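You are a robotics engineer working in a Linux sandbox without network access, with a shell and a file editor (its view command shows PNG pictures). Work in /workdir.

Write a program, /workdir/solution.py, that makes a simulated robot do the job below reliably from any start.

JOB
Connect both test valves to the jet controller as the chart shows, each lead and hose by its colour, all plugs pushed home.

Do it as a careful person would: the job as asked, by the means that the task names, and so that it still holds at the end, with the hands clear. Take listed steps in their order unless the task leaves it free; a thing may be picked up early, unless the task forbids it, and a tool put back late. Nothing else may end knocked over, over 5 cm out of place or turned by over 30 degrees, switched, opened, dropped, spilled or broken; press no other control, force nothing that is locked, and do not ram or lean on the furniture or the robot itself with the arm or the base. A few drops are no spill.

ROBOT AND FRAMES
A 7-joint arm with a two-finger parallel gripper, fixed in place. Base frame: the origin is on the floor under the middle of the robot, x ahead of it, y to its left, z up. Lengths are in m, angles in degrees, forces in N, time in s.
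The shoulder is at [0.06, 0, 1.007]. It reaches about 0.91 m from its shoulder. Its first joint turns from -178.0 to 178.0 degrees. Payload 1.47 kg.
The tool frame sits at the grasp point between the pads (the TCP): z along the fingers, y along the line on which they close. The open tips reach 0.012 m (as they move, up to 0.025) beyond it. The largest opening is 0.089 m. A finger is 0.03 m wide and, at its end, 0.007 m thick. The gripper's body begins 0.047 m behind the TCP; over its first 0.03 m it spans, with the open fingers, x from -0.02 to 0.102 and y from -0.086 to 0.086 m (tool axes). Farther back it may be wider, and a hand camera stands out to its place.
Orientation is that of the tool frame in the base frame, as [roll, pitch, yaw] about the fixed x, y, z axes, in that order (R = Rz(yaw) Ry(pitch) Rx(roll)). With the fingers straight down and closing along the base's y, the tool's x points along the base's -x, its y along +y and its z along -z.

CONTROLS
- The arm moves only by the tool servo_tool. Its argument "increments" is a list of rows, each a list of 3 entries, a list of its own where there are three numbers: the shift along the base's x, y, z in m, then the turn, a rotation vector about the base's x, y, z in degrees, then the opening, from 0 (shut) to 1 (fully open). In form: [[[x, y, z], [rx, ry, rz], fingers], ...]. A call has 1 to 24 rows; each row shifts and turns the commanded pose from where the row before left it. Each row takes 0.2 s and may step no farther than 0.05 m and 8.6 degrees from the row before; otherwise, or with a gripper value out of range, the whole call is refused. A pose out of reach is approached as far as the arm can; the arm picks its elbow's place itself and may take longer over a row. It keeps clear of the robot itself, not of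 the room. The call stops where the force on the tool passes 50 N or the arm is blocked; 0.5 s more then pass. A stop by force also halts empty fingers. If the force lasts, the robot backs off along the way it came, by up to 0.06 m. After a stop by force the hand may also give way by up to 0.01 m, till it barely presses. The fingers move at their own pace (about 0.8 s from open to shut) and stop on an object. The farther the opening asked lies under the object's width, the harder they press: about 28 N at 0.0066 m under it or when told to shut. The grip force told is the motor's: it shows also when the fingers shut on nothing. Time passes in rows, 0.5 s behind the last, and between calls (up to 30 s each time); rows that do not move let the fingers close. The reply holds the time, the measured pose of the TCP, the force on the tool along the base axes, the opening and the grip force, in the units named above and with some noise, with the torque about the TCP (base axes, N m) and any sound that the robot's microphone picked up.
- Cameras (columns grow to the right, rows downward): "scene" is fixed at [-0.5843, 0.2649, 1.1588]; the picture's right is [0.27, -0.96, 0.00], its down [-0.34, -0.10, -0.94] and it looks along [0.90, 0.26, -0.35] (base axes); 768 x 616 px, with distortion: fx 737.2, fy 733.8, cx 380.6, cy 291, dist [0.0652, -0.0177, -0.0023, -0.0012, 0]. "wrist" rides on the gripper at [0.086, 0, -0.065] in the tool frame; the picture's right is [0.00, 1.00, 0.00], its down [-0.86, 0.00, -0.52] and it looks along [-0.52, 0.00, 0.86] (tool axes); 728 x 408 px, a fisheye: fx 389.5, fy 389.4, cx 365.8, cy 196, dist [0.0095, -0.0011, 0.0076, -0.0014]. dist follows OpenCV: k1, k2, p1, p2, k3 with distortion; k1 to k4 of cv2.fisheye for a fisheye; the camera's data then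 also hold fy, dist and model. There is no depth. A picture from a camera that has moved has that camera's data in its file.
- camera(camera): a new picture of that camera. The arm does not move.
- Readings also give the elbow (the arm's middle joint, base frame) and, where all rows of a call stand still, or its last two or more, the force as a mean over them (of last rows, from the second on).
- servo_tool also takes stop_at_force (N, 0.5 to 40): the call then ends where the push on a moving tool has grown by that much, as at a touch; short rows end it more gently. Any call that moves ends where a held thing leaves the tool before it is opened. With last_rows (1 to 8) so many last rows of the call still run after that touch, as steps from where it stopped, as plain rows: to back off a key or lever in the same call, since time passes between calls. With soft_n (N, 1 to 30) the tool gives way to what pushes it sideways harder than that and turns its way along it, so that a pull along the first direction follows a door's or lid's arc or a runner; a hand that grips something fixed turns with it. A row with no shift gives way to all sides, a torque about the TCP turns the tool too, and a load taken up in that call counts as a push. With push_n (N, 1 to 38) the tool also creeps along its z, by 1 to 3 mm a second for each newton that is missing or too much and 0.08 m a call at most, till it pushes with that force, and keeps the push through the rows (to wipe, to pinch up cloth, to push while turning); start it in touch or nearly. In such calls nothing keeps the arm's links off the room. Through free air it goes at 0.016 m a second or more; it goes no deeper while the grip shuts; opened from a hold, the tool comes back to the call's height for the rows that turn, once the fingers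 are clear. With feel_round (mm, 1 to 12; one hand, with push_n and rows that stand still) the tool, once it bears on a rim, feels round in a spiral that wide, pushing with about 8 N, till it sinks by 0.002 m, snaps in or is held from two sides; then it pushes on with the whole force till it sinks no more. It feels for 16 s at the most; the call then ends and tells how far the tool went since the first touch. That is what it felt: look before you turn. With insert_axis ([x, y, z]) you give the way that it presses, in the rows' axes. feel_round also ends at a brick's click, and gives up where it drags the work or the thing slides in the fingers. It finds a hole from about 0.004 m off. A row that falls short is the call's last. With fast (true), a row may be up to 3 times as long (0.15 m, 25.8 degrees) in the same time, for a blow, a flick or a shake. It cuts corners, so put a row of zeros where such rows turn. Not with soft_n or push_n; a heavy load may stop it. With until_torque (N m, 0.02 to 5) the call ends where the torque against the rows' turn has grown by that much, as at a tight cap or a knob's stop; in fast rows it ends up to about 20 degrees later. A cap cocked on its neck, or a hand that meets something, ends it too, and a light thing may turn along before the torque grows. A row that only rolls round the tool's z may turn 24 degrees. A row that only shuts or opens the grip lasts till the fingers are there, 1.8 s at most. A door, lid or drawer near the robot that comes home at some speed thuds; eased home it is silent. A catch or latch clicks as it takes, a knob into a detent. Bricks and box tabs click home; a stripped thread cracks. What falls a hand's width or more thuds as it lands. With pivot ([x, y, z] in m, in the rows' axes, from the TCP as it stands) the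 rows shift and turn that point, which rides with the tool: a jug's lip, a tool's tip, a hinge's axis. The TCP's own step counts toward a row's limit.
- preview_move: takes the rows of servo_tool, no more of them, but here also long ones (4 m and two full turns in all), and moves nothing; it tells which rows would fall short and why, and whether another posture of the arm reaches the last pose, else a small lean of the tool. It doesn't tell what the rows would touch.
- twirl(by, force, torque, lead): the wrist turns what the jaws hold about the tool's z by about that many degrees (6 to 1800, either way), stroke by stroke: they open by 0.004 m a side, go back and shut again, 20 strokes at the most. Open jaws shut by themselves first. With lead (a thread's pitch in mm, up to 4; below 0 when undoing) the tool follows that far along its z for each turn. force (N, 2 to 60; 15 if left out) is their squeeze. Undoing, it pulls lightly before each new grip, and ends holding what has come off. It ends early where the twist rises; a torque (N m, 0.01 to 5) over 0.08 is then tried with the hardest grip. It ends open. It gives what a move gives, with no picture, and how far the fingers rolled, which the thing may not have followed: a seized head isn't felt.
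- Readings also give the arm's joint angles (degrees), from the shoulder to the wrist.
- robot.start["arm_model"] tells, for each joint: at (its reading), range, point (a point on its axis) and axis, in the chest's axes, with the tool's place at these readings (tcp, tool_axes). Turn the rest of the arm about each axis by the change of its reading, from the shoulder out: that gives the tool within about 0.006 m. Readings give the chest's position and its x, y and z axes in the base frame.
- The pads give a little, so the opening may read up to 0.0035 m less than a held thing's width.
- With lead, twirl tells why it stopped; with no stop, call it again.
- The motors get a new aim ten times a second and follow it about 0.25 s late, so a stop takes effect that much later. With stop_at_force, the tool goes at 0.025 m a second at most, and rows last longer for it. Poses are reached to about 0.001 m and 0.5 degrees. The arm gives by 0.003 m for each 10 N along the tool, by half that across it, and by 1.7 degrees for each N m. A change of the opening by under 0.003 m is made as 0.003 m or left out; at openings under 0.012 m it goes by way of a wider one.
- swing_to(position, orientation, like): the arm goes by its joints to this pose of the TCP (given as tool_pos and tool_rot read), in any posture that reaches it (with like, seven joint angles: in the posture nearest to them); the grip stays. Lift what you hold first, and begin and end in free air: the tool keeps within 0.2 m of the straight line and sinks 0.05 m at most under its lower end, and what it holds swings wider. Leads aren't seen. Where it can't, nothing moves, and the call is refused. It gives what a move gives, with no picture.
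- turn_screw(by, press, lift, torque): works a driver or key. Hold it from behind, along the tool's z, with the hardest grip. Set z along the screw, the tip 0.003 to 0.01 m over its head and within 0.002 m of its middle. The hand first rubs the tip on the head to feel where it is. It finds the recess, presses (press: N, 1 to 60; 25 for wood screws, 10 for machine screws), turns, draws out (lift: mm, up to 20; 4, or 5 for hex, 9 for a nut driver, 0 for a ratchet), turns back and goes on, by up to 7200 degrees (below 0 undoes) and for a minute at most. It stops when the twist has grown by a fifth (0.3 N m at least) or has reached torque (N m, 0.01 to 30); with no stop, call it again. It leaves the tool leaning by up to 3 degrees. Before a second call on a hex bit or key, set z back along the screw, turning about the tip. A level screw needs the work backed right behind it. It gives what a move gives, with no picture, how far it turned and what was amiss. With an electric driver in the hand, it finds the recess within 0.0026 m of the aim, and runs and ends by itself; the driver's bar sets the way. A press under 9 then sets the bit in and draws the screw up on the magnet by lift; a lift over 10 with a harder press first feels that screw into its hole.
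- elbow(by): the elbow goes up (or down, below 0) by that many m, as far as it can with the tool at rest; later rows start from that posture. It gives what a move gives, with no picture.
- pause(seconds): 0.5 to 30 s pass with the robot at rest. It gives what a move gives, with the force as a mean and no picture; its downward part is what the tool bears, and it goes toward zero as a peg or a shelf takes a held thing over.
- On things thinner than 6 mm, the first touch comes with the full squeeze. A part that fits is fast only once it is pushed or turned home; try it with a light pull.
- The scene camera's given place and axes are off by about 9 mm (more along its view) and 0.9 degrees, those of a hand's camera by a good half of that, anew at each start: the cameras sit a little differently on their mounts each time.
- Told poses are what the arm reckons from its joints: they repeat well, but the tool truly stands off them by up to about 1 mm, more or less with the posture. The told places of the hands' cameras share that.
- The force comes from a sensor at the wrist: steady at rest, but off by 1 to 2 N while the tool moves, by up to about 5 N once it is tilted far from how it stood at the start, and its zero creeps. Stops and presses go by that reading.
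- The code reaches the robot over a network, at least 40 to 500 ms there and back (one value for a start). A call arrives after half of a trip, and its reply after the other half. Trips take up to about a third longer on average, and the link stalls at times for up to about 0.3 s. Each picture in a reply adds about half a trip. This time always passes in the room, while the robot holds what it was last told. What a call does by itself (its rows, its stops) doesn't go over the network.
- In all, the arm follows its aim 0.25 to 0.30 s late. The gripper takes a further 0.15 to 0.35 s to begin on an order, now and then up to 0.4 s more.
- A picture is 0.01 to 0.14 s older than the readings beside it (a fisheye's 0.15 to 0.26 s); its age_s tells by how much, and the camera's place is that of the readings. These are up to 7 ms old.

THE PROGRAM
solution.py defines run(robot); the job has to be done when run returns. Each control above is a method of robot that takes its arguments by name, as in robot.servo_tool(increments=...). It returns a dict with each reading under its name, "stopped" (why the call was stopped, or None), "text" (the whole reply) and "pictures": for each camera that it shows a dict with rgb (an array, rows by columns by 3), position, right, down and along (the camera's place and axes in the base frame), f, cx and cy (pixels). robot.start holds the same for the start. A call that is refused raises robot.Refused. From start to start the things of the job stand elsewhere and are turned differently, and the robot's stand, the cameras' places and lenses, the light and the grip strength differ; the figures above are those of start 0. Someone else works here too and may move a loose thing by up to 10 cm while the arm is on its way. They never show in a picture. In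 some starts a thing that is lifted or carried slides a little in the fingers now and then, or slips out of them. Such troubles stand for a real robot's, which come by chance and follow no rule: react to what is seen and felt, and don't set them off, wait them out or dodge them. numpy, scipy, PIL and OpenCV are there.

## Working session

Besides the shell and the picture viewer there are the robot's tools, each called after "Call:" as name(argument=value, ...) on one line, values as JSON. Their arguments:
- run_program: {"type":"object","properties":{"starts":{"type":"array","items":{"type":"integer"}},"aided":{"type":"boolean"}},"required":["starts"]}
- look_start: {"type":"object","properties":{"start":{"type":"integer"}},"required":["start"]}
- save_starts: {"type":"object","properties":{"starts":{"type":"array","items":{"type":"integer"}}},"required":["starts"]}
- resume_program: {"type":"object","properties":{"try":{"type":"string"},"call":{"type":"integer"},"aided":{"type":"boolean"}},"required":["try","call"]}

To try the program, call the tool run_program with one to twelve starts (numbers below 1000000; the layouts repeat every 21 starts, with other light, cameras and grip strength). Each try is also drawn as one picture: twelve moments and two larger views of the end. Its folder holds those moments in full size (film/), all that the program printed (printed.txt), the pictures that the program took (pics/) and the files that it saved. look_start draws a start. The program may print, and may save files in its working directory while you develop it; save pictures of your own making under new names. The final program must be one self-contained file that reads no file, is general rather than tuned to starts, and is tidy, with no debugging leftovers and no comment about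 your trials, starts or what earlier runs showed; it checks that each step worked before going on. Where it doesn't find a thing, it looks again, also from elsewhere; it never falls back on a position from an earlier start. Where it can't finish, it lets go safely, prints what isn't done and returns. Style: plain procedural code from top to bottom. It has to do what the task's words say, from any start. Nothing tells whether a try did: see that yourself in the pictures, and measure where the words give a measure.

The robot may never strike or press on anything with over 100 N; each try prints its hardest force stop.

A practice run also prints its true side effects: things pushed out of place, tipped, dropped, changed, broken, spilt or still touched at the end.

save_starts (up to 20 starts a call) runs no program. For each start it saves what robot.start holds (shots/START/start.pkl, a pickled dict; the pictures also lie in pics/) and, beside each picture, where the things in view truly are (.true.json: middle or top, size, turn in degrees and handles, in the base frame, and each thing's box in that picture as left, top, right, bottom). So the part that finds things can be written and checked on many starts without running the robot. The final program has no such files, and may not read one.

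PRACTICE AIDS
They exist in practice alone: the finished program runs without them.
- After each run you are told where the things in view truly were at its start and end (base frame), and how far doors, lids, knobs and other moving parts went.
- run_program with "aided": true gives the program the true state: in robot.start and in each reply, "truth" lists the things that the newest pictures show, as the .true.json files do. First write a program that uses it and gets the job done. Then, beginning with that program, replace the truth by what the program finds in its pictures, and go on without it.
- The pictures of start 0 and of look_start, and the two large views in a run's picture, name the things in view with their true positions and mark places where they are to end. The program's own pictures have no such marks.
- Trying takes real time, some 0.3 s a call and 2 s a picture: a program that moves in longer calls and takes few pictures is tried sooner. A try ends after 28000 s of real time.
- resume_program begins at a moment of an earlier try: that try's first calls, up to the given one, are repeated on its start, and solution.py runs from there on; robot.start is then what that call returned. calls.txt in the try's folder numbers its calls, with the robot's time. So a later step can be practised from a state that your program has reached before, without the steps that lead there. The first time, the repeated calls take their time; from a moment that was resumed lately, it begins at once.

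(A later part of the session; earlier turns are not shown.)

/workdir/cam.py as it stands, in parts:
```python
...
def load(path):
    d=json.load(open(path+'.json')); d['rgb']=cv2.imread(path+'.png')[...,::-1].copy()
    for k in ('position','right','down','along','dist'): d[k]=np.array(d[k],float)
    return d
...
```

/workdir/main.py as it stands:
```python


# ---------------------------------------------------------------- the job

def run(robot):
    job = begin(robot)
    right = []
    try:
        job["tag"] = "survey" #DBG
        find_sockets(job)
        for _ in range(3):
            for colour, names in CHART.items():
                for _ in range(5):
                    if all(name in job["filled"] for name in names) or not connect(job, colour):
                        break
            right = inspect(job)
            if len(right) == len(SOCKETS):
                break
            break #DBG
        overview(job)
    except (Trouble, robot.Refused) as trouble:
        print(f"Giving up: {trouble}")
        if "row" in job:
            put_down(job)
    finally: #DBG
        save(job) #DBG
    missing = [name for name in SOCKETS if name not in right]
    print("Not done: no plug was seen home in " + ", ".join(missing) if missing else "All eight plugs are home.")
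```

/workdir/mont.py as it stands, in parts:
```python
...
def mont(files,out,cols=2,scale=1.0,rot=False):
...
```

```bash
cd /workdir && cat src/m_move.py src/n_pick.py
```

```text
# ---------------------------------------------------------------- moving and looking

class Trouble(Exception):
    """A step did not work; the text says which."""


def note(job, reply):
    """Keeps the readings of a reply."""
    job["reply"] = reply
    job["place"] = np.array(reply["tool_pos"])
    job["axes"] = Rotation.from_euler("xyz", reply["tool_rot"], degrees=True).as_matrix()
    job["width"] = reply["grip_width"]
    job["force"] = np.array(reply["ft_force"])
    job["sounds"] += str(reply.get("heard") or "")
    log("  ", *(reply.get(k) for k in ("t", "tool_pos", "tool_rot", "ft_force", "wrist_torque", "grip_width", "gripper_force", "joint angles")), (reply["stopped"] or "")[:90], {k: v for k, v in reply.items() if k not in KNOWN}) #DBG
    return reply


def servo(job, rows, **options):
    """Runs rows of (shift, turn) with the present grip; returns why it stopped early, or None."""
    rows = [[list(map(float, shift)), list(map(float, spin)), job["grip"]] for shift, spin in rows]
    for first in range(0, len(rows), 24):
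        stopped = note(job, job["robot"].servo_tool(increments=rows[first:first + 24], **options))["stopped"]
        if stopped:
            return stopped
    return None


def still(count):
    return [(np.zeros(3), np.zeros(3))] * count


def move(job, place, angles=None, step=0.04, rest=0, **options):
    """Goes straight to a place and (heading, lean, roll); returns why it stopped early, or None.

    Headings are not wrapped: they tell which way round the wrist turns.
    """
    start = np.array(job["angles"], float)
    end = start if angles is None else np.array(angles, float)
    slack = Rotation.from_matrix(job["axes"] @ hand_axes(*start).T).as_rotvec()
    swing = np.abs(end - start).sum() + np.degrees(np.linalg.norm(slack))
    count = int(np.ceil(max(np.linalg.norm(place - job["place"]) / step, swing / 8.0, 1)))
    rows, before = [], job["axes"]
    for part in np.arange(1, count + 1) / count:
        axes = Rotation.from_rotvec(slack * (1 - part)).as_matrix() @ hand_axes(*(start + (end - start) * part))
        rows.append(((place - job["place"]) / count, Rotation.from_matrix(axes @ before.T).as_rotvec(degrees=True)))
        before = axes
    stopped = servo(job, rows + still(rest), **options)
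    if stopped:
        passed = start + np.outer(np.linspace(0, 1, 2 * count + 1), end - start)
        end = max(passed, key=lambda one: np.sum(hand_axes(*one) * job["axes"]))
    job["angles"] = end
    return stopped


def settle(job, place, angles=None, within=0.0008):
    """Goes to a place nearby and corrects what the arm falls short by."""
    for _ in range(3):
        move(job, place, angles, step=0.02)
        if np.linalg.norm(job["place"] - place) < within:
            break


def feel_to(job, place, angles=None, force=4.0):
    """Moves slowly and stops at a lasting touch; tells whether it got there."""
    zero = job["force"]
    for _ in range(6):
        start = job["place"]
        if not move(job, place, angles, step=0.02, stop_at_force=force):
            return True
        if np.linalg.norm(job["place"] - start) < 0.003 or np.linalg.norm(job["force"] - zero) > force:
            break
    return False


def set_opening(job, width):
    job["grip"] = float(np.clip(width / FULL_OPENING, 0, 1))
    servo(job, still(2))


def reachable(job, place, axes, spare=0.0):
    return np.linalg.norm(place - axes[:, 2] * WRIST_LENGTH - job["shoulder"]) < WRIST_REACH - spare


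def bearing(job, place):
    """The heading from the shoulder to a place."""
    return np.degrees(np.arctan2(*(place - job["shoulder"])[1::-1]))


def wrist_heading(job, place, heading):
    """The heading, plus or minus full turns, that lies within the wrist's range at this place."""
    middle = bearing(job, place) + 168
    return middle + wrap(heading - middle)


def tilt_to_reach(job, place, angles):
    """The angles nearest to the given ones with which the arm reaches a place, or None."""
    for more in TILTS:
        tilted = np.add(angles, (0, *more))
        if reachable(job, place, hand_axes(*tilted), 0.025):
            return tilted
    return None


def rise_clear(job):
    """Draws the hand straight back until the fingertips are above the equipment."""
    missing = row_frame(job)[0][2] + CLEAR_HEIGHT - job["place"][2]
    if missing > 0.003:
        move(job, job["place"] + job["axes"][:, 2] / job["axes"][2, 2] * missing, step=0.025)


def look(job):
    """A new view from the hand camera."""
    reply = job["robot"].camera(camera="wrist")
    view = make_view(reply["pictures"]["wrist"])
    view["hand"] = (job["place"], job["axes"], job["width"])
    job["truth"] = reply.get("truth") #DBG
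    PICS.append(dict(reply["pictures"]["wrist"], truth=reply.get("truth"), tool=(job["place"], job["axes"]), mount=job["mount"], tag=job.get("tag"), width=job["width"], filled=list(job["filled"]))); log("PIC", len(PICS) - 1, job.get("tag")) #DBG
    return mounted(view, job["mount"])


def look_at(job, target, heading, lean, distance, roll=0.0):
    """Aims the camera at a target and takes a view, tilting the hand further where it has to."""
    for more in TILTS:
        angles = np.add((heading, lean, roll), (0, *more))
        axes = hand_axes(*angles)
        place = target - axes @ (CAMERA_PLACE + CAMERA_ALONG * distance)
        if reachable(job, place, axes, 0.01):
            break
    else:
        raise Trouble("a place to look from is out of reach")
    while "row" in job and clearance(job, place, axes, job["grip"] * FULL_OPENING) < 0.015:
        place = place + 0.005 * UP
    move(job, place, angles, rest=2)
    return look(job)


def find_sockets(job):
    """Finds the row of sockets from above, then measures it and the camera's mount from close by."""
    for x, y in ((0.26, 0.40), (0.18, 0.45), (0.36, 0.42), (0.26, 0.30), (0.08, 0.42)):
        move(job, np.array([x, y, 1.13]), (90 if x > 0.2 else 110, 0, 0), rest=2)
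        found = find_row(look(job), 0.785)
        if found is None:
            continue
        middle, heading = found
        along = np.cross(level(heading), UP)
        views = [look_at(job, middle + along * at, heading + swing, lean, distance)
                 for at, swing, lean, distance in SURVEY]
        fitted = adjust(views, {"heading": heading, "origins": np.tile(middle, (3, 1))})
        move(job, job["place"] + 0.06 * UP)
        if fitted is not None:
            job["row"], job["mount"] = fitted
            return
    raise Trouble("the sockets were not found")


def begin(robot):
    """The record that all steps share: the robot, its last readings and what is known so far."""
    job = {"robot": robot, "grip": 1.0, "mount": np.zeros(6), "sounds": "", "filled": [], "uppermost": None}
    note(job, robot.start)
    joints = robot.start["joint angles"]
    heading = np.degrees(np.arctan2(-job["axes"][1, 0], -job["axes"][0, 0]))
    unwrapped = joints[0] + joints[2] - joints[6] + 180
    job["angles"] = np.array([unwrapped + wrap(heading - unwrapped), 0, 0])
    job["shoulder"] = np.array(robot.start["chest position"]) + robot.start["arm_model"]["point"][1]
    return job


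# ---------------------------------------------------------------- picking up a plug

def overview(job, at=0.0):
    """A view of the bench from high above a place along the row."""
    origin, frame = row_frame(job)
    rise_clear(job)
    place = origin + frame @ (at, -0.19, 0.36 if at == 0 else 0.27)
    job["grip"] = 1.0
    heading = max(job["row"]["heading"], bearing(job, place))
    job["tag"] = "over" #DBG
    move(job, place, tilt_to_reach(job, place, (heading, -6, 0)), rest=2)
    return add_colour_maps(job, look(job))


def on_bench(job, pose):
    origin, frame = row_frame(job)
    along, inward, _ = (plug_middle(pose) - origin) @ frame
    return abs(along) < BENCH_HALF and inward > -BENCH_DEPTH - 0.02


def measure_plug(job, colour, pose):
    """Measures a lying plug from close by, in two views; returns its pose, or None."""
    views = []
    job["tag"] = "close" #DBG
    for roll in (-14, 14):
        heading = wrist_heading(job, pose[:3], pose[3])
        views.append(add_colour_maps(job, look_at(job, plug_middle(pose), heading, -12, 0.21, roll)))
        found = find_plugs(job, views[-1], colour, plug_middle(pose), (0.04, 0.04))
        if found:
            pose = found[0][1]
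        elif roll > 0:
            return None
    score, pose = refine_plug(views, colour, pose, True)
    log("measured", colour, round(score, 2), np.round(pose, 4).tolist(), truth_error(job, colour, pose)) #DBG
    # Neither end of the body can lie under the bench top.
    middle, lying = plug_middle(pose), row_frame(job)[0][2] + PLUG_RADIUS
    steepest = np.degrees(np.arcsin(np.clip((middle[2] - lying - 0.001) / (PLUG_BODY / 2), 0, 1)))
    pose[4] = np.clip(pose[4], -steepest, steepest)
    middle[2] = middle[2] if steepest > 0 else lying
    pose[:3] = middle + plug_axis(pose) * PLUG_BODY / 2
    return pose if score > 0.55 else None


def plan_grasp(job, pose):
    """The hand's place, angles and opening for taking a lying plug, or None where there is no room."""
    floor = row_frame(job)[0][2]
    heading = wrist_heading(job, pose[:3], pose[3])
    tilts = sorted(itertools.product((0, 6, 12, 18, 24, -6), range(-18, 19, 3)),
                   key=lambda tilt: abs(tilt[0]) + 1.5 * abs(tilt[1]))
    for room, (lean, roll) in itertools.product((0.004, 0.001), tilts):
        angles = (heading, lean + np.clip(pose[4], -15, 15), roll)
        axes = hand_axes(*angles)
        opening = GRIP_OPENING if abs(roll) < 10 else TIGHT_OPENING
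        point = pose[:3] - plug_axis(pose) * (GRIP_BACK - 0.0002 * abs(lean))
        tips = np.concatenate([block_points(block) for block in hand_blocks(opening)[[0, 5]]])
        to_floor = ((point + tips @ axes.T)[:, 2].min() - floor) / -axes[2, 2]
        place = point + axes[:, 2] * min(to_floor, 0.008 - finger_tip(opening))
        if to_floor + finger_tip(opening) > 0.002 and reachable(job, place, axes) and all(
                clearance(job, place - axes[:, 2] * up, axes, opening) > room for up in (0, 0.01, 0.02, 0.035, 0.05)):
            return place, angles, opening
    return None


def holds_plug(job):
    return abs(job["width"] - 2 * PLUG_RADIUS) < 0.0013


def shut(job):
    """Shuts the fingers and waits till they are at rest."""
    set_opening(job, 0.0)
    for _ in range(3):
        if job["reply"]["gripper_force"] > 12:
            break
        servo(job, still(2))


def pick_up(job, pose, place, angles, opening):
    """Takes a plug; returns where it sits in the hand (x, z, rise), or None."""
    axes = hand_axes(*angles)
    down = axes[:, 2]
    job["grip"] = opening / FULL_OPENING
    move(job, place - down * 0.115, angles)
    hover = place - down * 0.018
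    roomy = all(clearance(job, hover - down * up, axes, opening) > 0.008 for up in (0, 0.02, 0.04, 0.06))
    if roomy or feel_to(job, hover):
        settle(job, hover, angles, 0.0015 if opening > TIGHT_OPENING else 0.0007)
        move(job, place + down * 0.002, step=0.004, stop_at_force=3.0)
    for _ in range(2):
        depth = finger_tip(2 * PLUG_RADIUS) - (pose[:3] - plug_axis(pose) * GRIP_BACK - job["place"]) @ job["axes"][:, 2]
        log("grasp", np.round(angles), "depth", round(depth * 1000, 1)) #DBG
        if depth < 0.0005:
            break
        shut(job)
        if holds_plug(job):
            front = (pose[:3] - job["place"]) @ job["axes"]
            return np.array([front[0], front[2], np.degrees(np.arcsin(-plug_axis(pose) @ job["axes"][:, 2]))])
        # A cable beside the plug stays out of the grip where the fingertips pass over it.
        too_wide = job["width"] > 2 * PLUG_RADIUS
        set_opening(job, opening + 0.004 * roomy)
        if not too_wide or depth < 0.003:
            break
        settle(job, job["place"] - down * (depth - 0.002))
    rise_clear(job)
    return None


def take_plug(job, colour):
    """Finds a loose plug of a colour and takes it; returns where it sits in the hand, or None."""
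    origin, frame = row_frame(job)
    tried = []
    for at in (0.0, -0.3, 0.25):
        found = find_plugs(job, overview(job, at), colour, origin - 0.06 * frame[:, 1], (BENCH_HALF, 0.21))
        log("FOUND", colour, [(round(float(s), 2), np.round((p[:3] - origin) @ frame, 3).tolist(), round(p[3])) for s, p in found[:4]]) #DBG
        found = [(score, pose) for score, pose in found if score > 0.45 and on_bench(job, pose)][:3]
        # Sure finds come first, and of those the plug that needs the least turn.
        found.sort(key=lambda one: wrist_heading(job, one[1][:3], one[1][3]) + 3000 * max(0.62 - one[0], 0))
        for _, pose in found:
            if any(np.linalg.norm(plug_middle(pose) - other) < 0.015 for other in tried):
                continue
            tried.append(plug_middle(pose))
            pose = measure_plug(job, colour, pose)
            plan = None if pose is None else plan_grasp(job, pose)
            log("plan", plan) #DBG
            held = None if plan is None else pick_up(job, pose, *plan)
            if held is not None:
                log("held", np.round(held, 4)) #DBG
                return held
    return None
```

```bash
cd /workdir && cat src/o_carry.py src/p_plugin.py src/main.py
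```

```text
# ---------------------------------------------------------------- carrying a plug

def held_front(held):
    return np.array([held[0], 0.0, held[1]])


def socket_pose(job, name, held):
    """The hand's place and angles with the held plug home in a socket."""
    socket = socket_places(job["row"])[name]
    for roll in sorted(range(-36, 37, 3), key=abs):
        angles = (job["row"]["heading"], -held[2], roll)
        axes = hand_axes(*angles)
        place = socket - axes @ held_front(held)
        if reachable(job, place, axes):
            return place, angles
    raise Trouble(f"{name} is out of reach")


def tow(job, place, angles=None, stage=0.08):
    """Carries the held plug in short stages, slowly where its cable pulls; tells whether it got there."""
    start, first = job["place"], np.array(job["angles"], float)
    last = first if angles is None else np.array(angles, float)
    count = int(np.ceil(max(np.linalg.norm(place - start) / stage, 1)))
    for part in np.arange(1, count + 1) / count:
        goal = start + (place - start) * part, first + (last - first) * part
        pull = np.linalg.norm(job["force"])
        arrived = not move(job, *goal) if pull < 2.5 else feel_to(job, *goal, force=6.0)
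        if not holds_plug(job):
            raise Trouble("the plug slipped out of the fingers")
        if not arrived or np.linalg.norm(job["force"]) > max(12.0, pull):
            log("SNAG", np.round(job["force"], 1)) #DBG
            return False
    return True


def lift(job):
    """Lifts the held plug above the equipment; tells whether it got there."""
    missing = row_frame(job)[0][2] + CLEAR_HEIGHT - job["place"][2]
    return tow(job, job["place"] + job["axes"][:, 2] / job["axes"][2, 2] * missing)


def draw_out(job, colour):
    """Pulls the held cable lengthwise from under the cables that are plugged in; tells whether it came."""
    origin, frame = row_frame(job)
    along, inward, _ = (job["place"] - origin) @ frame
    side = 1.0 if level(job["angles"][0]) @ frame[:, 0] > 0 else -1.0
    loops_end = max(side * SOCKETS[name][1] for name in job["filled"])
    for far in np.arange(min(loops_end + CABLE_LENGTHS[colour], 0.5), side * along + 0.03, -0.02):
        place = origin + frame @ (side * far, np.clip(inward, -0.19, -0.08), CLEAR_HEIGHT)
        angles = tilt_to_reach(job, place, (wrist_heading(job, place, job["row"]["heading"] - side * 90), 0, 0))
        if angles is not None and np.abs(angles[1:]).max() < 25:
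            return tow(job, place, angles)
    return True


def lay_on_top(job, colour, name, held):
    """Lifts the held cable till it hangs free, and lays it down over the others, toward a socket."""
    origin, frame = row_frame(job)
    length = CABLE_LENGTHS[colour]
    spot = origin + frame @ (SOCKETS[name][1] - 0.65 * length - 0.04, -0.13, 0.0)
    heading = max(job["row"]["heading"], bearing(job, spot) + 10)
    top = spot + level(heading) * 0.045 + (length + 0.05) * UP
    halfway = (job["place"] + top) / 2
    if not (tow(job, halfway, tilt_to_reach(job, halfway, (heading + 20, 10, 0)))
            and tow(job, top, tilt_to_reach(job, top, (heading, 45, 0)), stage=0.06)):
        return
    servo(job, still(3))
    job["robot"].camera(camera="scene") #DBG
    move(job, *approach_pose(job, name, held), step=0.025)
    job["uppermost"] = colour


def approach_pose(job, name, held):
    """The hand's place and angles above the spot from which a socket is approached."""
    home, angles = socket_pose(job, name, held)
    return home - level(job["row"]["heading"]) * (PLUG_PIN + 0.03) - hand_axes(*angles)[:, 2] * 0.075, angles


def carry(job, name, held):
    """Takes the held plug to the front of a socket, turning it so that its cable swings round in front."""
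    origin, frame = row_frame(job)
    above, angles = approach_pose(job, name, held)
    stops = []
    if job["angles"][0] > angles[0] + 210:
        goal = (above - origin) @ frame[:, 0]
        beside = np.clip((job["place"] - origin) @ frame[:, 0], goal + 0.03, goal + 0.15)
        for along, inward, swing in ((beside, -0.20, 180), (goal, -0.17, 70)):
            place = origin + frame @ (along, inward, CLEAR_HEIGHT)
            stops.append((place, tilt_to_reach(job, place, (angles[0] + swing, 0, 0))))
    if stops or np.linalg.norm(above - job["place"]) > 0.01:
        stops.append((above, angles))
    stops.append((socket_pose(job, name, held)[0] - frame[:, 1] * (PLUG_PIN + 0.012), angles))
    if not all(tow(job, place, angles) for place, angles in stops):
        raise Trouble("the cable is caught")


def put_down(job):
    """Lays whatever the hand holds on the bench in front of the equipment, and lets go."""
    if job["grip"] == 0 and job["width"] > 0.002:
        origin, frame = row_frame(job)
        along, inward, height = (job["place"] - origin) @ frame
        spot = origin + frame @ (along, np.clip(inward, -0.18, -0.11), 0.0)
        angles = tilt_to_reach(job, spot + 0.03 * UP, (job["angles"][0], 0, 0))
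        feel_to(job, spot + min(height, CLEAR_HEIGHT) * UP, angles, force=8.0)
        feel_to(job, job["place"] * (1, 1, 0) + (origin[2] + 0.022) * UP, angles, force=3.0)
    set_opening(job, GRIP_OPENING)
    rise_clear(job)


# ---------------------------------------------------------------- plugging in

def check_hold(job, held):
    """Where the plug sits in the hand now, by a look at its metal band."""
    job["tag"] = "hand" #DBG
    view = look(job)
    across_sight = np.array([0.6, 0.8, 0.0])
    axis = job["axes"] @ (-np.cos(np.radians(held[2])), 0, -np.sin(np.radians(held[2])))
    shift, strength = band_shift(view, job["place"] + job["axes"] @ held_front(held), axis,
                                 job["axes"] @ held_front(across_sight), 0.009)
    shift -= 0.001
    log("in hand", round(shift * 1000, 1), round(strength, 1), np.round(held * (1000, 1000, 1), 1), truth_held(job)) #DBG
    if strength < 1.5 or abs(shift) < 0.0015:
        return held
    if abs(shift) > 0.005:
        raise Trouble("the plug slid in the fingers")
    return held + across_sight * shift


def pin_depth(job, name, held):
    """How deep the held plug's pin is in a socket, by the hand's pose."""
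    front = job["place"] + job["axes"] @ held_front(held)
    return PLUG_PIN + (front - socket_places(job["row"])[name]) @ level(job["row"]["heading"])


def press(job, force, rows, **options):
    """Pushes toward the sockets with a force."""
    servo(job, still(rows), push_n=force, insert_axis=list(map(float, level(job["row"]["heading"]))), **options)


def enter(job, name, held):
    """Feels the pin into the socket, deep enough for the plug to stay; returns how deep it is."""
    inward = level(job["row"]["heading"])
    home, angles = socket_pose(job, name, held)
    for off in (0.0, 0.004, -0.004):
        settle(job, home - inward * (PLUG_PIN + 0.004) + off * UP, angles)
        move(job, home - inward * 0.005 + off * UP, step=0.004, stop_at_force=6.0)
        log("touch", round(pin_depth(job, name, held) * 1000, 1)) #DBG
        if pin_depth(job, name, held) < 0.0025:
            press(job, 9.0, 3, feel_round=6.0)
            log("felt", round(pin_depth(job, name, held) * 1000, 1)) #DBG
        for force in (13.0, 19.0):
            if 0.002 < pin_depth(job, name, held) < 0.0075:
                press(job, force, 5, soft_n=2.0)
                log("pressed", round(pin_depth(job, name, held) * 1000, 1)) #DBG
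        if not holds_plug(job):
            raise Trouble("the plug slipped out of the fingers")
        if pin_depth(job, name, held) > 0.006:
            return pin_depth(job, name, held)
        settle(job, job["place"] - inward * (pin_depth(job, name, held) + 0.008), angles, 0.002)
    raise Trouble(f"the plug did not go into {name}")


def push_home(job, name, gap):
    """Shuts the fingers behind the body of a plug that stands out by a gap, and pushes it home."""
    inward = level(job["row"]["heading"])
    home, angles = socket_pose(job, name, (-SHOULDER_BACK, 0.0, 0.0))
    for _ in range(3):
        settle(job, home - inward * gap, angles, 0.0015)
        shut(job)
        if job["width"] < 0.011:
            break
        set_opening(job, GRIP_OPENING)
        gap += 0.004
    if 0.003 < job["width"] < 0.011:
        for _ in range(2):
            if "snap" not in job["sounds"]:
                press(job, 38.0, 8, soft_n=2.0)
        for _ in range(4):
            if "snap" not in job["sounds"] and -job["force"] @ inward < 43:
                servo(job, [(inward * 0.002, np.zeros(3))] + still(1))
        log("HOME", name, job["sounds"], round((job["place"] - home) @ inward * 1000, 1)) #DBG
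        servo(job, [(-inward * 0.003, np.zeros(3))] * 4, soft_n=2.0)
    set_opening(job, GRIP_OPENING)


def connect(job, colour):
    """Plugs one end of a cable in; tells whether there was a plug that could be taken."""
    left, right = CHART[colour]
    name = left if right in job["filled"] else right
    log("CONNECT", colour, name) #DBG
    try:
        held = take_plug(job, colour)
        if held is None:
            return False
        if not lift(job):
            raise Trouble("the cable is caught")
        if left not in job["filled"] and right not in job["filled"] and job["uppermost"] != colour:
            if not job["filled"] or draw_out(job, colour):
                lay_on_top(job, colour, name, held)
        carry(job, name, held)
        held = check_hold(job, held)
        job["sounds"] = ""
        depth = enter(job, name, held)
        set_opening(job, GRIP_OPENING)
        job["filled"].append(name)
        if "snap" not in job["sounds"]:
            push_home(job, name, max(PLUG_PIN - depth, 0.0))
        rise_clear(job)
    except Trouble as trouble:
        print(f"{colour} to {name}: {trouble}")
        log("TROUBLE", trouble); job["robot"].camera(camera="scene") #DBG
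        put_down(job)
    return True


# ---------------------------------------------------------------- checking the result

def plug_gap(job, view, name):
    """How far the plug in a socket stands out from home; None where no plug of its colour is seen there."""
    colour = next(colour for colour, names in CHART.items() if name in names)
    socket, heading = socket_places(job["row"])[name], job["row"]["heading"]
    inward = level(heading)
    gaps = np.arange(-0.002, PLUG_PIN, 0.001)
    scores = plug_scores([view], colour, np.array([(*(socket - inward * gap), heading, 0.0) for gap in gaps]))
    shift, strength = band_shift(view, socket - inward * 0.005, inward, inward, 0.008)
    log("gap", name, round(scores.max(), 2), round(gaps[np.argmax(scores)] * 1000), round(5 - shift * 1000, 1), round(strength, 1)) #DBG
    if scores.max() < 0.4:
        return None
    return 0.005 - shift if strength > 1.5 else gaps[np.argmax(scores)]


def inspect(job):
    """Looks at every socket, pushes home the plugs that stand out, and returns the sockets that are right."""
    right = []
    names = sorted(SOCKETS, key=lambda name: SOCKETS[name][1])
    job["tag"] = "inspect" #DBG
    for pair in zip(names[::2], names[1::2]):
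        heading = job["row"]["heading"]
        target = np.mean([socket_places(job["row"])[name] for name in pair], axis=0) - level(heading) * 0.015
        seen = []
        for swing, lean in ((0, 0), (25, -10), (10, 15)):
            rise_clear(job)
            job["grip"] = 1.0
            view = look_at(job, target, max(heading, bearing(job, target)) + swing, lean, 0.21)
            add_colour_maps(job, view, hide_equipment=False)
            for name in pair:
                gap = None if name in right else plug_gap(job, view, name)
                if gap is None:
                    continue
                seen.append(name)
                if gap < 0.0015:
                    right.append(name)
                elif name in job["filled"]:
                    push_again(job, name, gap)
            if all(name in right or name not in job["filled"] for name in pair):
                break
        job["filled"] = [name for name in job["filled"] if name in seen or name not in pair]
    return right


def push_again(job, name, gap):
    """Comes down behind a plug that stands out of its socket and pushes it home."""
    home, angles = socket_pose(job, name, (-SHOULDER_BACK - gap, 0.0, 0.0))
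    rise_clear(job)
    job["grip"], job["sounds"] = GRIP_OPENING / FULL_OPENING, ""
    move(job, home - hand_axes(*angles)[:, 2] * 0.11, angles)
    if feel_to(job, home):
        push_home(job, name, gap)
    rise_clear(job)cat: src/main.py: No such file or directory
```

```bash
cd /workdir && cat main.py kin.py mock.py ev.sh lg.py pv.py dev.py; ls runs shots; nproc; free -g
```

```text
# ---------------------------------------------------------------- the job

def run(robot):
    job = begin(robot)
    right = []
    try:
        job["tag"] = "survey" #DBG
        find_sockets(job)
        for _ in range(3):
            for colour, names in CHART.items():
                for _ in range(5):
                    if all(name in job["filled"] for name in names) or not connect(job, colour):
                        break
            right = inspect(job)
            if len(right) == len(SOCKETS):
                break
            break #DBG
        overview(job)
    except (Trouble, robot.Refused) as trouble:
        print(f"Giving up: {trouble}")
        if "row" in job:
            put_down(job)
    finally: #DBG
        save(job) #DBG
    missing = [name for name in SOCKETS if name not in right]
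    print("Not done: no plug was seen home in " + ", ".join(missing) if missing else "All eight plugs are home.")
import numpy as np, pickle
from scipy.spatial.transform import Rotation as Rot
s=pickle.load(open('shots/0/start.pkl','rb')); M=s['arm_model']; CH=np.array(s['chest position'])
def fk(q):
    R=np.eye(3); t=np.zeros(3); ax=[];pt=[]
    for a,p,d in zip(np.array(M['axis']),np.array(M['point']),np.radians(np.array(q)-M['at'])):
        ax.append(R@a); pt.append(R@p+t+CH)
        Q=Rot.from_rotvec(a/np.linalg.norm(a)*d).as_matrix(); t=t+R@(p-Q@p); R=R@Q
    return R@M['tcp']+t+CH, R@np.array(M['tool_axes']).T, np.array(ax), np.array(pt)
def ik(q,p,R,j3=None):
    q=np.array(q,float)
    for it in range(100):
        x,Q,ax,pt=fk(q); e=np.r_[p-x,Rot.from_matrix(R@Q.T).as_rotvec()*.3]
        J=np.vstack([np.cross(ax,x-pt).T,ax.T*.3])
        if j3 is not None: J=np.vstack([J,[0,0,.1,0,0,0,0]]); e=np.r_[e,np.radians(j3-q[2])*.1]
        dq=J.T@np.linalg.solve(J@J.T+1e-4*np.eye(len(e)),e); dq*=min(1,.2/np.abs(dq).max()); q+=np.degrees(dq)
        if np.abs(e).max()<1e-5: break
    return q,np.abs(e).max()
if __name__=='__main__':
    from base import down
    print(fk([81.9, 23.0, 7.8, 116.7, -4.9, 40.5, 92.8])[0], fk([44.8, 7.6, 22.3, 132.3, 13.4, 23.1, 144.7])[0])
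    for x,y in ((0.05,.56),(.2,.56),(.35,.56),(.48,.565),(.6,.52)):
        for roll in (0,15,25,35,45):
            R=Rot.from_euler('y',-roll,degrees=True).as_matrix()@down(-90)
            o=''
            for j3 in (0,-20,-40,-60,-80):
                q,e=ik([60,30,0,100,0,50,-170],np.array([x,y,.785])-R[:,2]*.018,R,j3); o+=f'| j4 {q[3]:.0f} j5 {q[4]:.0f} j6 {q[5]:.0f} j7 {q[6]:.0f} ' if e<1e-3 else '| --- '
            print(x,roll,o)
import sys,json,pickle,numpy as np,glob,builtins
from scipy.spatial.transform import Rotation as Rot
import kin
ROWS={0:(.25,.585),1:(.25,.585),2:(.25,.635),3:(.25,.585),4:(.25,.535),5:(.3,.535),6:(.35,.585),7:(.15,.635),8:(.2,.535),9:(.15,.635),10:(.35,.535)}
def trial(s,verbose=False):
    g={}; exec(compile(open('solution.py').read(),'solution.py','exec'),g)
    L=[]; g['log']=lambda *a:(L.append(a), print(*a) if verbose and a[0]!='  ' else None); g['save']=lambda j:0
    T=json.load(open(f'shots/{s}/pics/000_scene.true.json'))['things']; mid=np.array([*ROWS[s],.785]); plugs={}
    for col in g['CHART']:
        P=sorted([t for t in T if col in t['name'] and 'plug' in t['name']],key=lambda t:t['centre'][0]); plugs[col]=[]
        for k,t in enumerate(P):
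            h=(t['yaw']+90)%180; h=h if (np.cos(np.radians(h))<0)==(k==0) else h+180
            plugs[col].append(np.array([*(t['centre']+g['level'](h)*.012),h,0.]))
    class R:
        class Refused(Exception): pass
        start=pickle.load(open(f'shots/{s}/start.pkl','rb'))
        p=np.array(start['tool_pos']); M=Rot.from_euler('xyz',start['tool_rot'],degrees=True); t=0; w=.089; path=[]; held=None; pics=0
        def rep(self,**k): return dict(t=self.t,tool_pos=self.p.tolist(),tool_rot=self.M.as_euler('xyz',degrees=True).tolist(),ft_force=[0,0,0.],grip_width=self.w,gripper_force=28,stopped=None,**k)
        def servo_tool(self,increments,**o):
            assert 1<=len(increments)<=24; k={}; json.dumps([increments,o])
            for d,r,f in increments:
                assert np.linalg.norm(d)<=.05 and np.linalg.norm(r)<=8.6,(d,r)
                self.p=self.p+d; self.M=Rot.from_rotvec(r,degrees=True)*self.M; self.t+=max(.2,np.linalg.norm(d)/.025 if 'stop_at_force' in o else 0)
                w=f*.089
                if f==0:
                    if self.w>.015:
                        self.t+=.6; self.held=None
                        for col in plugs:
                            for i,q in enumerate(plugs[col]):
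                                if np.linalg.norm(q[:3]-self.p)<.035: self.held=col; plugs[col].pop(i); break
                    w=.0137 if self.held else .0074
                elif self.held:
                    col=self.held; self.held=None; self.t+=.6
                    if plugs[col]: plugs[col]=[np.array([mid[0]+g['SOCKETS'][g['CHART'][col][1]][1]-.65*g['CABLE_LENGTHS'][col],mid[1]-.13,.747,180,0])]
                self.w=w; self.path.append((self.t,self.p,self.M.as_matrix(),w))
            if o.get('push_n')==38: k['heard']='snap'
            self.t+=.8; return self.rep(**k)
        def camera(self,camera): self.t+=.5; self.pics+=1; return {}
    r=R(); J={}
    def fs(job):
        J['job']=job; job['row']={'heading':90.,'origins':np.tile(mid,(3,1))}; g['move'](job,np.array([.26,.4,1.13]),(90,0,0))
        for at,sw,le,di in g['SURVEY']: g['look_at'](job,mid+(at,0,0),90+sw,le,di)
    g.update(find_sockets=fs,look=lambda job:(r.camera('w'),{})[1],add_colour_maps=lambda j,v,**k:v,band_shift=lambda v,f,a,w,re:(.001 if re>.0085 else .005,3.),
      find_plugs=lambda j,v,c,m,h:[(.8,q.copy()) for q in plugs[c] if (np.abs(q[:2]-m[:2])<np.array(h)+.01).all()],refine_plug=lambda v,c,p,f:(.9,p.copy()),plug_scores=lambda v,c,P:np.full(len(P),.9))
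    g['run'](r); job=J['job']; job['filled']=[]
    q=np.array(r.start['joint angles']); lo,hi=np.array(kin.M['range']).T; bad=[]; cl=(1,0)
    for t,p,M,w in r.path:
        q2,e=kin.ik(q,p,M,0)
        if e>1e-3 or (q2<lo).any() or (q2>hi+[0,0,0,0,0,0,15]).any(): bad.append((round(t),np.round(p,2).tolist(),np.round(q2).tolist(),round(e,3)))
        if e<1e-3: q=q2
        cl=min(cl,(round(g['clearance'](job,p,M,w),4),round(t)))
    print(s,'time',round(r.t),'pics',r.pics,'clear',cl,'bad',len(bad),bad[::max(1,len(bad)//3)][:4]); print('   ',[ (np.round(a[1]).tolist(),a[3]) for a in L if a[0]=='grasp' and np.abs(a[1][1:]).max()>0], sum(a==('plan',None) for a in L if a[0]=='plan' and a[1] is None))
for s in sys.argv[1:]: trial(int(s),len(sys.argv)==2)
#!/bin/bash
# events of a run with the time
awk '/^  /{t=$1; next} /^PIC/{p=$2; next} {print t" p"p" "$0}' runs/$1/log.txt | sed 's/np.float64//g; s/array//g; s/  */ /g' | cut -c1-${2:-190}
import sys,re
L=open(sys.argv[1]+'/log.txt').read().split('\n'); a,b=float(sys.argv[2]),float(sys.argv[3]); t=0; prev=None
for l in L:
    m=re.match(r'\s+([\d.]+) \[(.*?)\] \[(.*?)\] \[(.*?)\] \[(.*?)\] (\S+) (\S+) \[(.*?)\] ?(.*)',l)
    if m:
        t=float(m[1]); 
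        p=[float(x)*1000 for x in m[2].split(',')]; j=m[8].split(', ')
        ex=re.sub(r"'mean force': \[.*?\],? ?|'stops so far': '.*?',? ?|'stopped in row.*?[\"'][,}]",'',m[9]).replace('{}','').replace('stopped in row','STOP')[:150]
        l=f"{t:.0f} {p[0]:.1f} {p[1]:.1f} {p[2]:.1f} r {m[3].replace(',','')} F {m[4].replace(',','')} T {m[5].replace(',','')} w{float(m[6])*1000:.1f} g{m[7]} j7 {j[6]} {ex}"
        if prev and max(abs(x-y) for x,y in zip(p,prev[0]))<.25 and abs(float(m[6])-prev[1])<.0003 and not ex.strip() and len(sys.argv)<5: continue
        prev=(p,float(m[6]))
    if a<=t<=b: print(l)
import numpy as np,sys,pickle,cv2
from mont import mont
P,job=pickle.load(open(sys.argv[1]+'/pics.pkl','rb')); ims=[]
K=[]
for k in sys.argv[4:]: K+=[k] if k.lstrip('-').isdigit() else [str(i) for i,p in enumerate(P) if p['tag']==k]
for k in K:
    a=P[int(k)]['rgb']; a=cv2.imdecode(np.frombuffer(a,np.uint8),1) if isinstance(a,bytes) else a; a=a[...,::-1].copy(); a=cv2.convertScaleAbs(a,alpha=1.4); cv2.putText(a,k+' '+str(P[int(k)]['tag']),(5,20),0,.7,(0,0,255),2); ims.append(a)
mont(ims,'v/a.png',int(sys.argv[2]),float(sys.argv[3]))
import sys,glob,json,numpy as np,cv2
from cam import load
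from mont import mont
def lib():
    g={'DBG':[]}
    src=''.join(open(f).read() for f in sorted(glob.glob('/workdir/src/[a-y]_*.py')))
    open('/tmp/lib_src.py','w').write(src)
    exec(compile(src,'/tmp/lib_src.py','exec'),g); g['log']=print; return g
globals().update(lib())
def V(path,mount=np.zeros(6)): return mounted(make_view(load(path.replace('.png',''))),mount)
def show(img): return np.clip(np.nan_to_num(img)*170,0,255).astype(np.uint8)[...,::-1].copy()
import pickle
def run_pics(run):
    P,job=pickle.load(open(f'/workdir/runs/{run}/pics.pkl','rb'))
    def view(k):
        p=dict(P[k]); 
        if isinstance(p['rgb'],bytes): p['rgb']=cv2.imdecode(np.frombuffer(p['rgb'],np.uint8),1)
        v=mounted(make_view(p),job['mount']); v['hand']=(*p['tool'],p['width']); job['filled']=p.get('filled',[]); job['truth']=p['truth']; job['place'],job['axes']=p['tool']; return v
    return P,job,view
runs:
002_start20
003_start0
004_start0
004_start1
004_start10
004_start2
004_start3
004_start4
004_start5
004_start6
004_start7
004_start8
004_start9
005_start0
005_start6
005_start9
006_start0
007_start0
008_start0
009_start0
010_start0
011_start0
012_start0
013_start0
014_start0
014_start3
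014_start6
014_start7

shots:
0
1
10
11
12
13
14
15
16
17
18
19
2
3
4
5
6
7
8
9
2
               total        used        free      shared  buff/cache   available
Mem:               3           0           3           0           0           3
Swap:              0           0           0
```

View /workdir/start0/pics/000_scene.png

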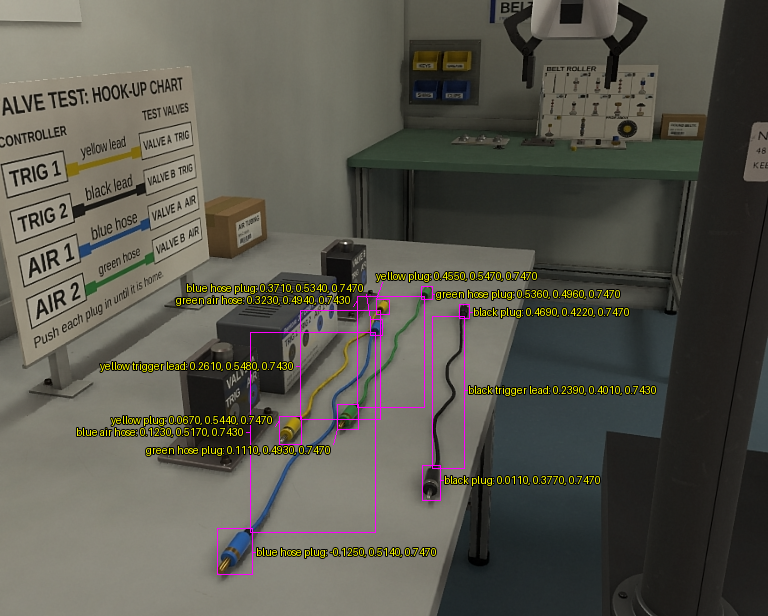

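```bash
cd /workdir && cat mont.py && python3 -c "
import cv2
from mont import mont
ims=[]
for s in range(20):
    a=cv2.imread(f'shots/{s}/pics/000_scene.png'); a=cv2.convertScaleAbs(a[30:560,0:520],alpha=1.3); cv2.putText(a,str(s),(470,30),0,1,(0,0,255),2); ims.append(a)
mont(ims,'v/a.png',5,.62)
"; python3 -c "
import pickle
s=pickle.load(open('/workdir/shots/0/start.pkl','rb')); print({k:v for k,v in s.items() if k not in ('pictures','text')})"
```

```text
import sys,cv2,numpy as np
def mont(files,out,cols=2,scale=1.0,rot=False):
    ims=[]
    for f in files:
        a=cv2.imread(f) if isinstance(f,str) else f
        if rot: a=a[::-1,::-1].copy()
        if scale!=1: a=cv2.resize(a,None,fx=scale,fy=scale,interpolation=cv2.INTER_AREA if scale<1 else cv2.INTER_CUBIC)
        if isinstance(f,str): cv2.putText(a,f.split('/')[-1][:9],(5,20),0,.6,(0,0,255),2)
        ims.append(a)
    h=max(a.shape[0] for a in ims); w=max(a.shape[1] for a in ims)
    rows=(len(ims)+cols-1)//cols
    o=np.zeros((rows*h,cols*w,3),np.uint8)
    for i,a in enumerate(ims): o[i//cols*h:i//cols*h+a.shape[0],i%cols*w:i%cols*w+a.shape[1]]=a
    cv2.imwrite(out,o)
if __name__=='__main__':
    mont(sys.argv[4:],sys.argv[1],int(sys.argv[2]),float(sys.argv[3]))
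{'stopped': None, 't': 0.0, 'tool_pos': [0.4421, 0.2941, 1.0905], 'tool_rot': [-179.9, -0.1, 180.0], 'ft_force': [0.0, 0.0, 0.0], 'wrist_torque': [0.0, 0.0, 0.0], 'grip_width': 0.0889, 'gripper_force': 0.2, 'joint angles': [34.8, 1.0, 2.9, 95.5, -0.1, 83.6, -142.4], 'elbow': [0.1061, 0.0347, 1.2992], 'chest position': [0.0, -0.0, 1.0069], 'chest axes': [[1.0, -0.0002, 0.0], [0.0002, 1.0, 0.0], [0.0, 0.0, 1.0]], 'arm_model': {'at': [34.79, 0.98, 2.85, 95.48, -0.08, 83.65, -142.36], 'range': [[-175.0, 175.0], [-116.0, 118.0], [-175.0, 175.0], [-3.0, 181.0], [-175.0, 175.0], [-95.0, 178.0], [-175.0, 175.0]], 'point': [[0.06, 0.0, 0.0], [0.06, 0.0, 0.0], [0.0641, 0.0029, 0.293], [0.1057, 0.0349, 0.2921], [0.3821, 0.2481, 0.3305], [0.3821, 0.2481, 0.3305], [0.4421, 0.2944, 0.2334]], 'axis': [[0.0, 0.0, 1.0], [-0.5706, 0.8212, 0.0], [0.0141, 0.0098, 0.9999], [-0.6108, 0.7918, 0.0009], [0.7867, 0.607, -0.1125], [-0.6109, 0.7917, -0.0005], [-0.0012, -0.0015, -1.0]], 'slides': [False, False, False, False, False, False, False], 'tcp': [0.442, 0.2941, 0.0836], 'tool_axes': [[-1.0, -0.0002, 0.0012], [-0.0002, 1.0, -0.0015], [-0.0012, -0.0015, -1.0]]}}
```

View /workdir/v/a.png

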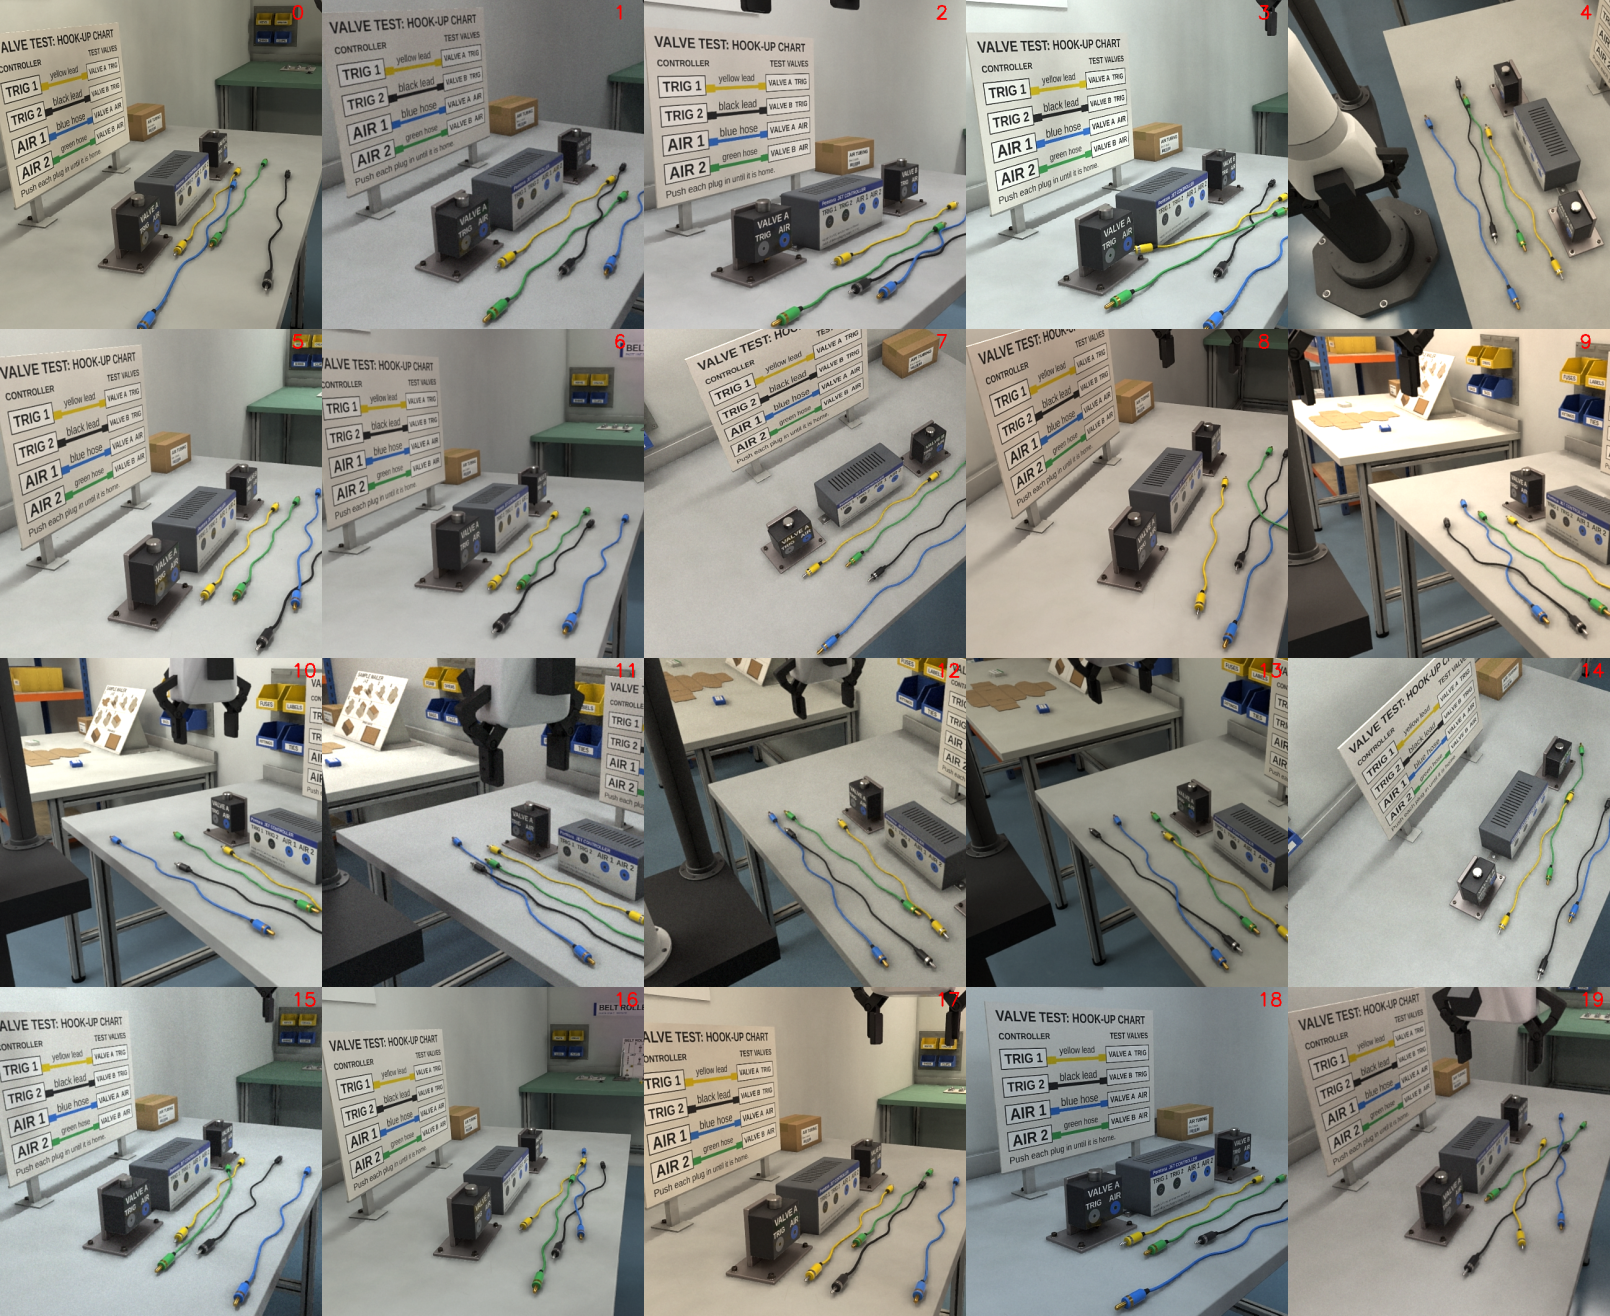

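```bash
cd /workdir && ./ev.sh 014_start3 170 | grep -v -E "pressed|in hand|gap " | head -90; ls runs/014_start3 runs/014_start3/film
```

```text
29.6 p7 adjust [ 4.7 -0.9 -5.2] [-0.15 -0.41 -0.21] 89.96 [0.2502 0.5844 0.7869 0.2498 0.5847 0.7866 0.2497 0.585 0.7864] rms 0.3 [4, 3, 7, 3, 7, 5, 3]
31.9 p7 CONNECT green VALVE B AIR
35.1 p8 FOUND green [(0.87, [0.156, -0.147, 0.007], 339), (0.83, [-0.278, -0.044, 0.007], 168)]
41.5 p10 measured green 0.98 [-0.0299, 0.543, 0.7475, 168.75, 1.25] ('err(al,ac,z)', [0.1, 0.4, 0.3], 'yaw', -1.2, 'tilt', 90, 1.2)
41.5 p10 plan (([-0.01042208, 0.53336193, 0.76951028]), ((168.75), (0.0), 15), 0.018)
47.5 p10 grasp [169. 0. 15.] depth 3.8
49.2 p10 held [-0.0205 0.0206 0.0837]
74.2 p11 touch 5.4
86.3 p11 HOME VALVE B AIR snap 3.7
91.8 p11 CONNECT green AIR 2
94.8 p12 FOUND green [(0.8, [-0.108, -0.011, 0.007], 146)]
100.6 p14 measured green 0.99 [0.1414, 0.576, 0.7494, 145.25, 3.5] ('err(al,ac,z)', [-0.0, -0.3, 1.7], 'yaw', -1.8, 'tilt', 90, 3.5)
100.6 p14 plan None
105.3 p15 FOUND green [(0.78, [-0.107, -0.01, 0.007], 145)]
109.6 p16 FOUND green [(0.73, [-0.109, -0.01, 0.007], 147)]
109.6 p16 CONNECT black VALVE B TRIG
112.5 p17 FOUND black [(0.89, [-0.145, -0.135, 0.007], 184), (0.79, [0.332, -0.063, 0.007], 5), (0.48, [0.608, 0.008, 0.007], 66), (0.38, [0.604, -0.072, 0.007], 80)]
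119.5 p19 measured black 0.84 [0.1036, 0.4509, 0.749, 184.75, 7.5] ('err(al,ac,z)', [0.6, 0.1, 0.4], 'yaw', -1.2, 'tilt', 90, 7.5)
119.5 p19 plan (([0.12437028, 0.45260394, 0.76617102]), ((184.75), (0.0), 0), 0.022)
125.5 p19 grasp [185. 0. 0.] depth 7.5
127.2 p19 held [-0.0202 0.0171 -0.2 ]
152.1 p20 touch 8.0
158.7 p20 HOME VALVE B TRIG snap 3.8
164.2 p20 CONNECT black TRIG 2
166.9 p21 FOUND black [(0.8, [-0.19, -0.025, 0.007], 156), (0.54, [0.609, 0.008, 0.007], 66), (0.5, [0.083, -0.117, 0.007], 172), (0.41, [0.605, -0.072, 0.007], 80)]
173.2 p23 measured black 0.85 [0.0582, 0.5626, 0.7478, 155.5, 3.0] ('err(al,ac,z)', [1.0, -0.2, 0.2], 'yaw', -1.5, 'tilt', 90, 3.0)
173.2 p23 plan None
178.8 p25 measured black 0.51 [0.3324, 0.467, 0.749, 172.5, 1.5] ('err(al,ac,z)', [73.9, 118.2, -36.3], 'yaw', -86.5, 'tilt', 90, 1.5)
178.8 p25 plan None
183.9 p26 FOUND black [(0.69, [-0.137, -0.251, 0.007], 184), (0.66, [-0.192, -0.027, 0.007], 160), (0.49, [0.123, -0.12, 0.007], 360), (0.43, [0.048, -0.115, 0.007], 358)
190.3 p28 plan None
195.9 p29 FOUND black [(0.72, [-0.188, -0.025, 0.007], 154)]
195.9 p29 CONNECT yellow TRIG 1
198.8 p30 FOUND yellow [(0.78, [0.232, -0.125, 0.007], 6), (0.59, [-0.132, 0.026, 0.007], 137)]
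204.4 p32 measured yellow 0.51 [0.1179, 0.6119, 0.7481, 137.5, -0.75] ('err(al,ac,z)', [0.0, 0.3, 1.3], 'yaw', -3.5, 'tilt', 90, -0.7)
204.4 p32 plan None
215.5 p34 measured yellow 0.98 [0.4825, 0.4611, 0.7467, 7.25, 2.0] ('err(al,ac,z)', [1.5, -0.6, -0.7], 'yaw', -0.8, 'tilt', 90, 2.0)
215.5 p34 plan (([0.46164727, 0.45842819, 0.76617102]), ((367.25), (0.0), 0), 0.022)
221.6 p34 grasp [367. 0. 0.] depth 7.1
223.1 p34 held [-0.0212 0.0175 -0.2989]
262.3 p35 touch 8.0
271.2 p35 HOME TRIG 1 snap 4.2
276.5 p35 CONNECT yellow VALVE A TRIG
279.0 p36 FOUND yellow [(0.69, [-0.378, -0.061, 0.007], 149)]
285.2 p38 measured yellow 0.97 [-0.1301, 0.525, 0.7475, 150.25, 0.0] ('err(al,ac,z)', [1.1, -0.6, 0.5], 'yaw', -0.8, 'tilt', 90, 0.0)
285.2 p38 plan (([-0.11183453, 0.51462211, 0.76617102]), ((150.25), (0.0), 0), 0.022)
291.6 p38 grasp [150. 0. 0.] depth 7.6
293.2 p38 held [-0.0207 0.017 0.2003]
302.8 p39 touch 6.0
312.5 p39 HOME VALVE A TRIG snap 4.2
318.5 p39 CONNECT blue AIR 1
321.5 p40 FOUND blue [(0.86, [0.244, -0.207, 0.007], -4), (0.83, [-0.275, -0.182, 0.007], 174)]
328.2 p42 measured blue 0.98 [-0.0272, 0.4034, 0.7474, 175.5, -1.0] ('err(al,ac,z)', [0.3, -0.4, 0.7], 'yaw', -0.5, 'tilt', 90, -1.0)
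328.2 p42 plan (([-0.00627896, 0.40173729, 0.76617102]), ((175.5), (0.0), 0), 0.022)
333.6 p42 grasp [176. 0. 0.] depth 7.7
335.3 p42 held [-0.0205 0.0169 0.1 ]
362.4 p43 touch 2.8
376.9 p43 HOME AIR 1 snap 4.1
382.3 p43 CONNECT blue VALVE A AIR
384.9 p44 FOUND blue [(0.84, [-0.393, -0.204, 0.007], 184)]
393.2 p46 measured blue 0.97 [-0.1433, 0.381, 0.7485, 185.25, 3.25] ('err(al,ac,z)', [0.4, -0.2, 0.8], 'yaw', 0.2, 'tilt', 90, 3.2)
393.2 p46 plan (([-0.12242694, 0.38293864, 0.76617102]), ((185.25), (0.0), 0), 0.022)
399.5 p46 grasp [185. 0. 0.] depth 7.7
401.1 p46 held [-0.022 0.0169 -0.1 ]
414.1 p47 touch 3.0
426.8 p47 HOME VALVE A AIR snap 4.5
runs/014_start3:
calls.txt
film
film.png
log.txt
pics
pics.pkl
printed.txt
solution.py

runs/014_start3/film:
00_0s.png
01_24s.png
02_48s.png
03_76s.png
04_101s.png
05_132s.png
06_159s.png
07_199s.png
08_247s.png
09_317s.png
10_372s.png
11_444s.png
```

```bash
cd /workdir && python3 pv.py runs/014_start3 3 .75 over && cat t14.py
```

```text
from dev import *
import kin
def mast(q):
    x,Q,ax,pt=kin.fk(q); P=pt[3]+np.outer(np.linspace(0,.6,7),pt[4]-pt[3]); return np.linalg.norm(P[:,:2]-(-.124,.172),axis=1).min()
for x,y in ((-.077,.635),(-.033,.635),(-.027,.535),(.023,.535),(.023,.585),(.078,.635)):
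    for roll in (0,-10,-20,-30,10,20):
        R=hand_axes(90,0,roll); o=''
        for j3 in (20,0,-20,-40):
            for back,up in ((.021,.017),(.065,.09)):
                q,e=kin.ik([90,30,0,100,0,50,170],np.array([x,y-back,.785])-R[:,2]*up,R,j3); o+=f' {q[6]:.0f}/{mast(q)*1000:.0f}'
            o+=' |'
        print(x,y,roll,o)
```

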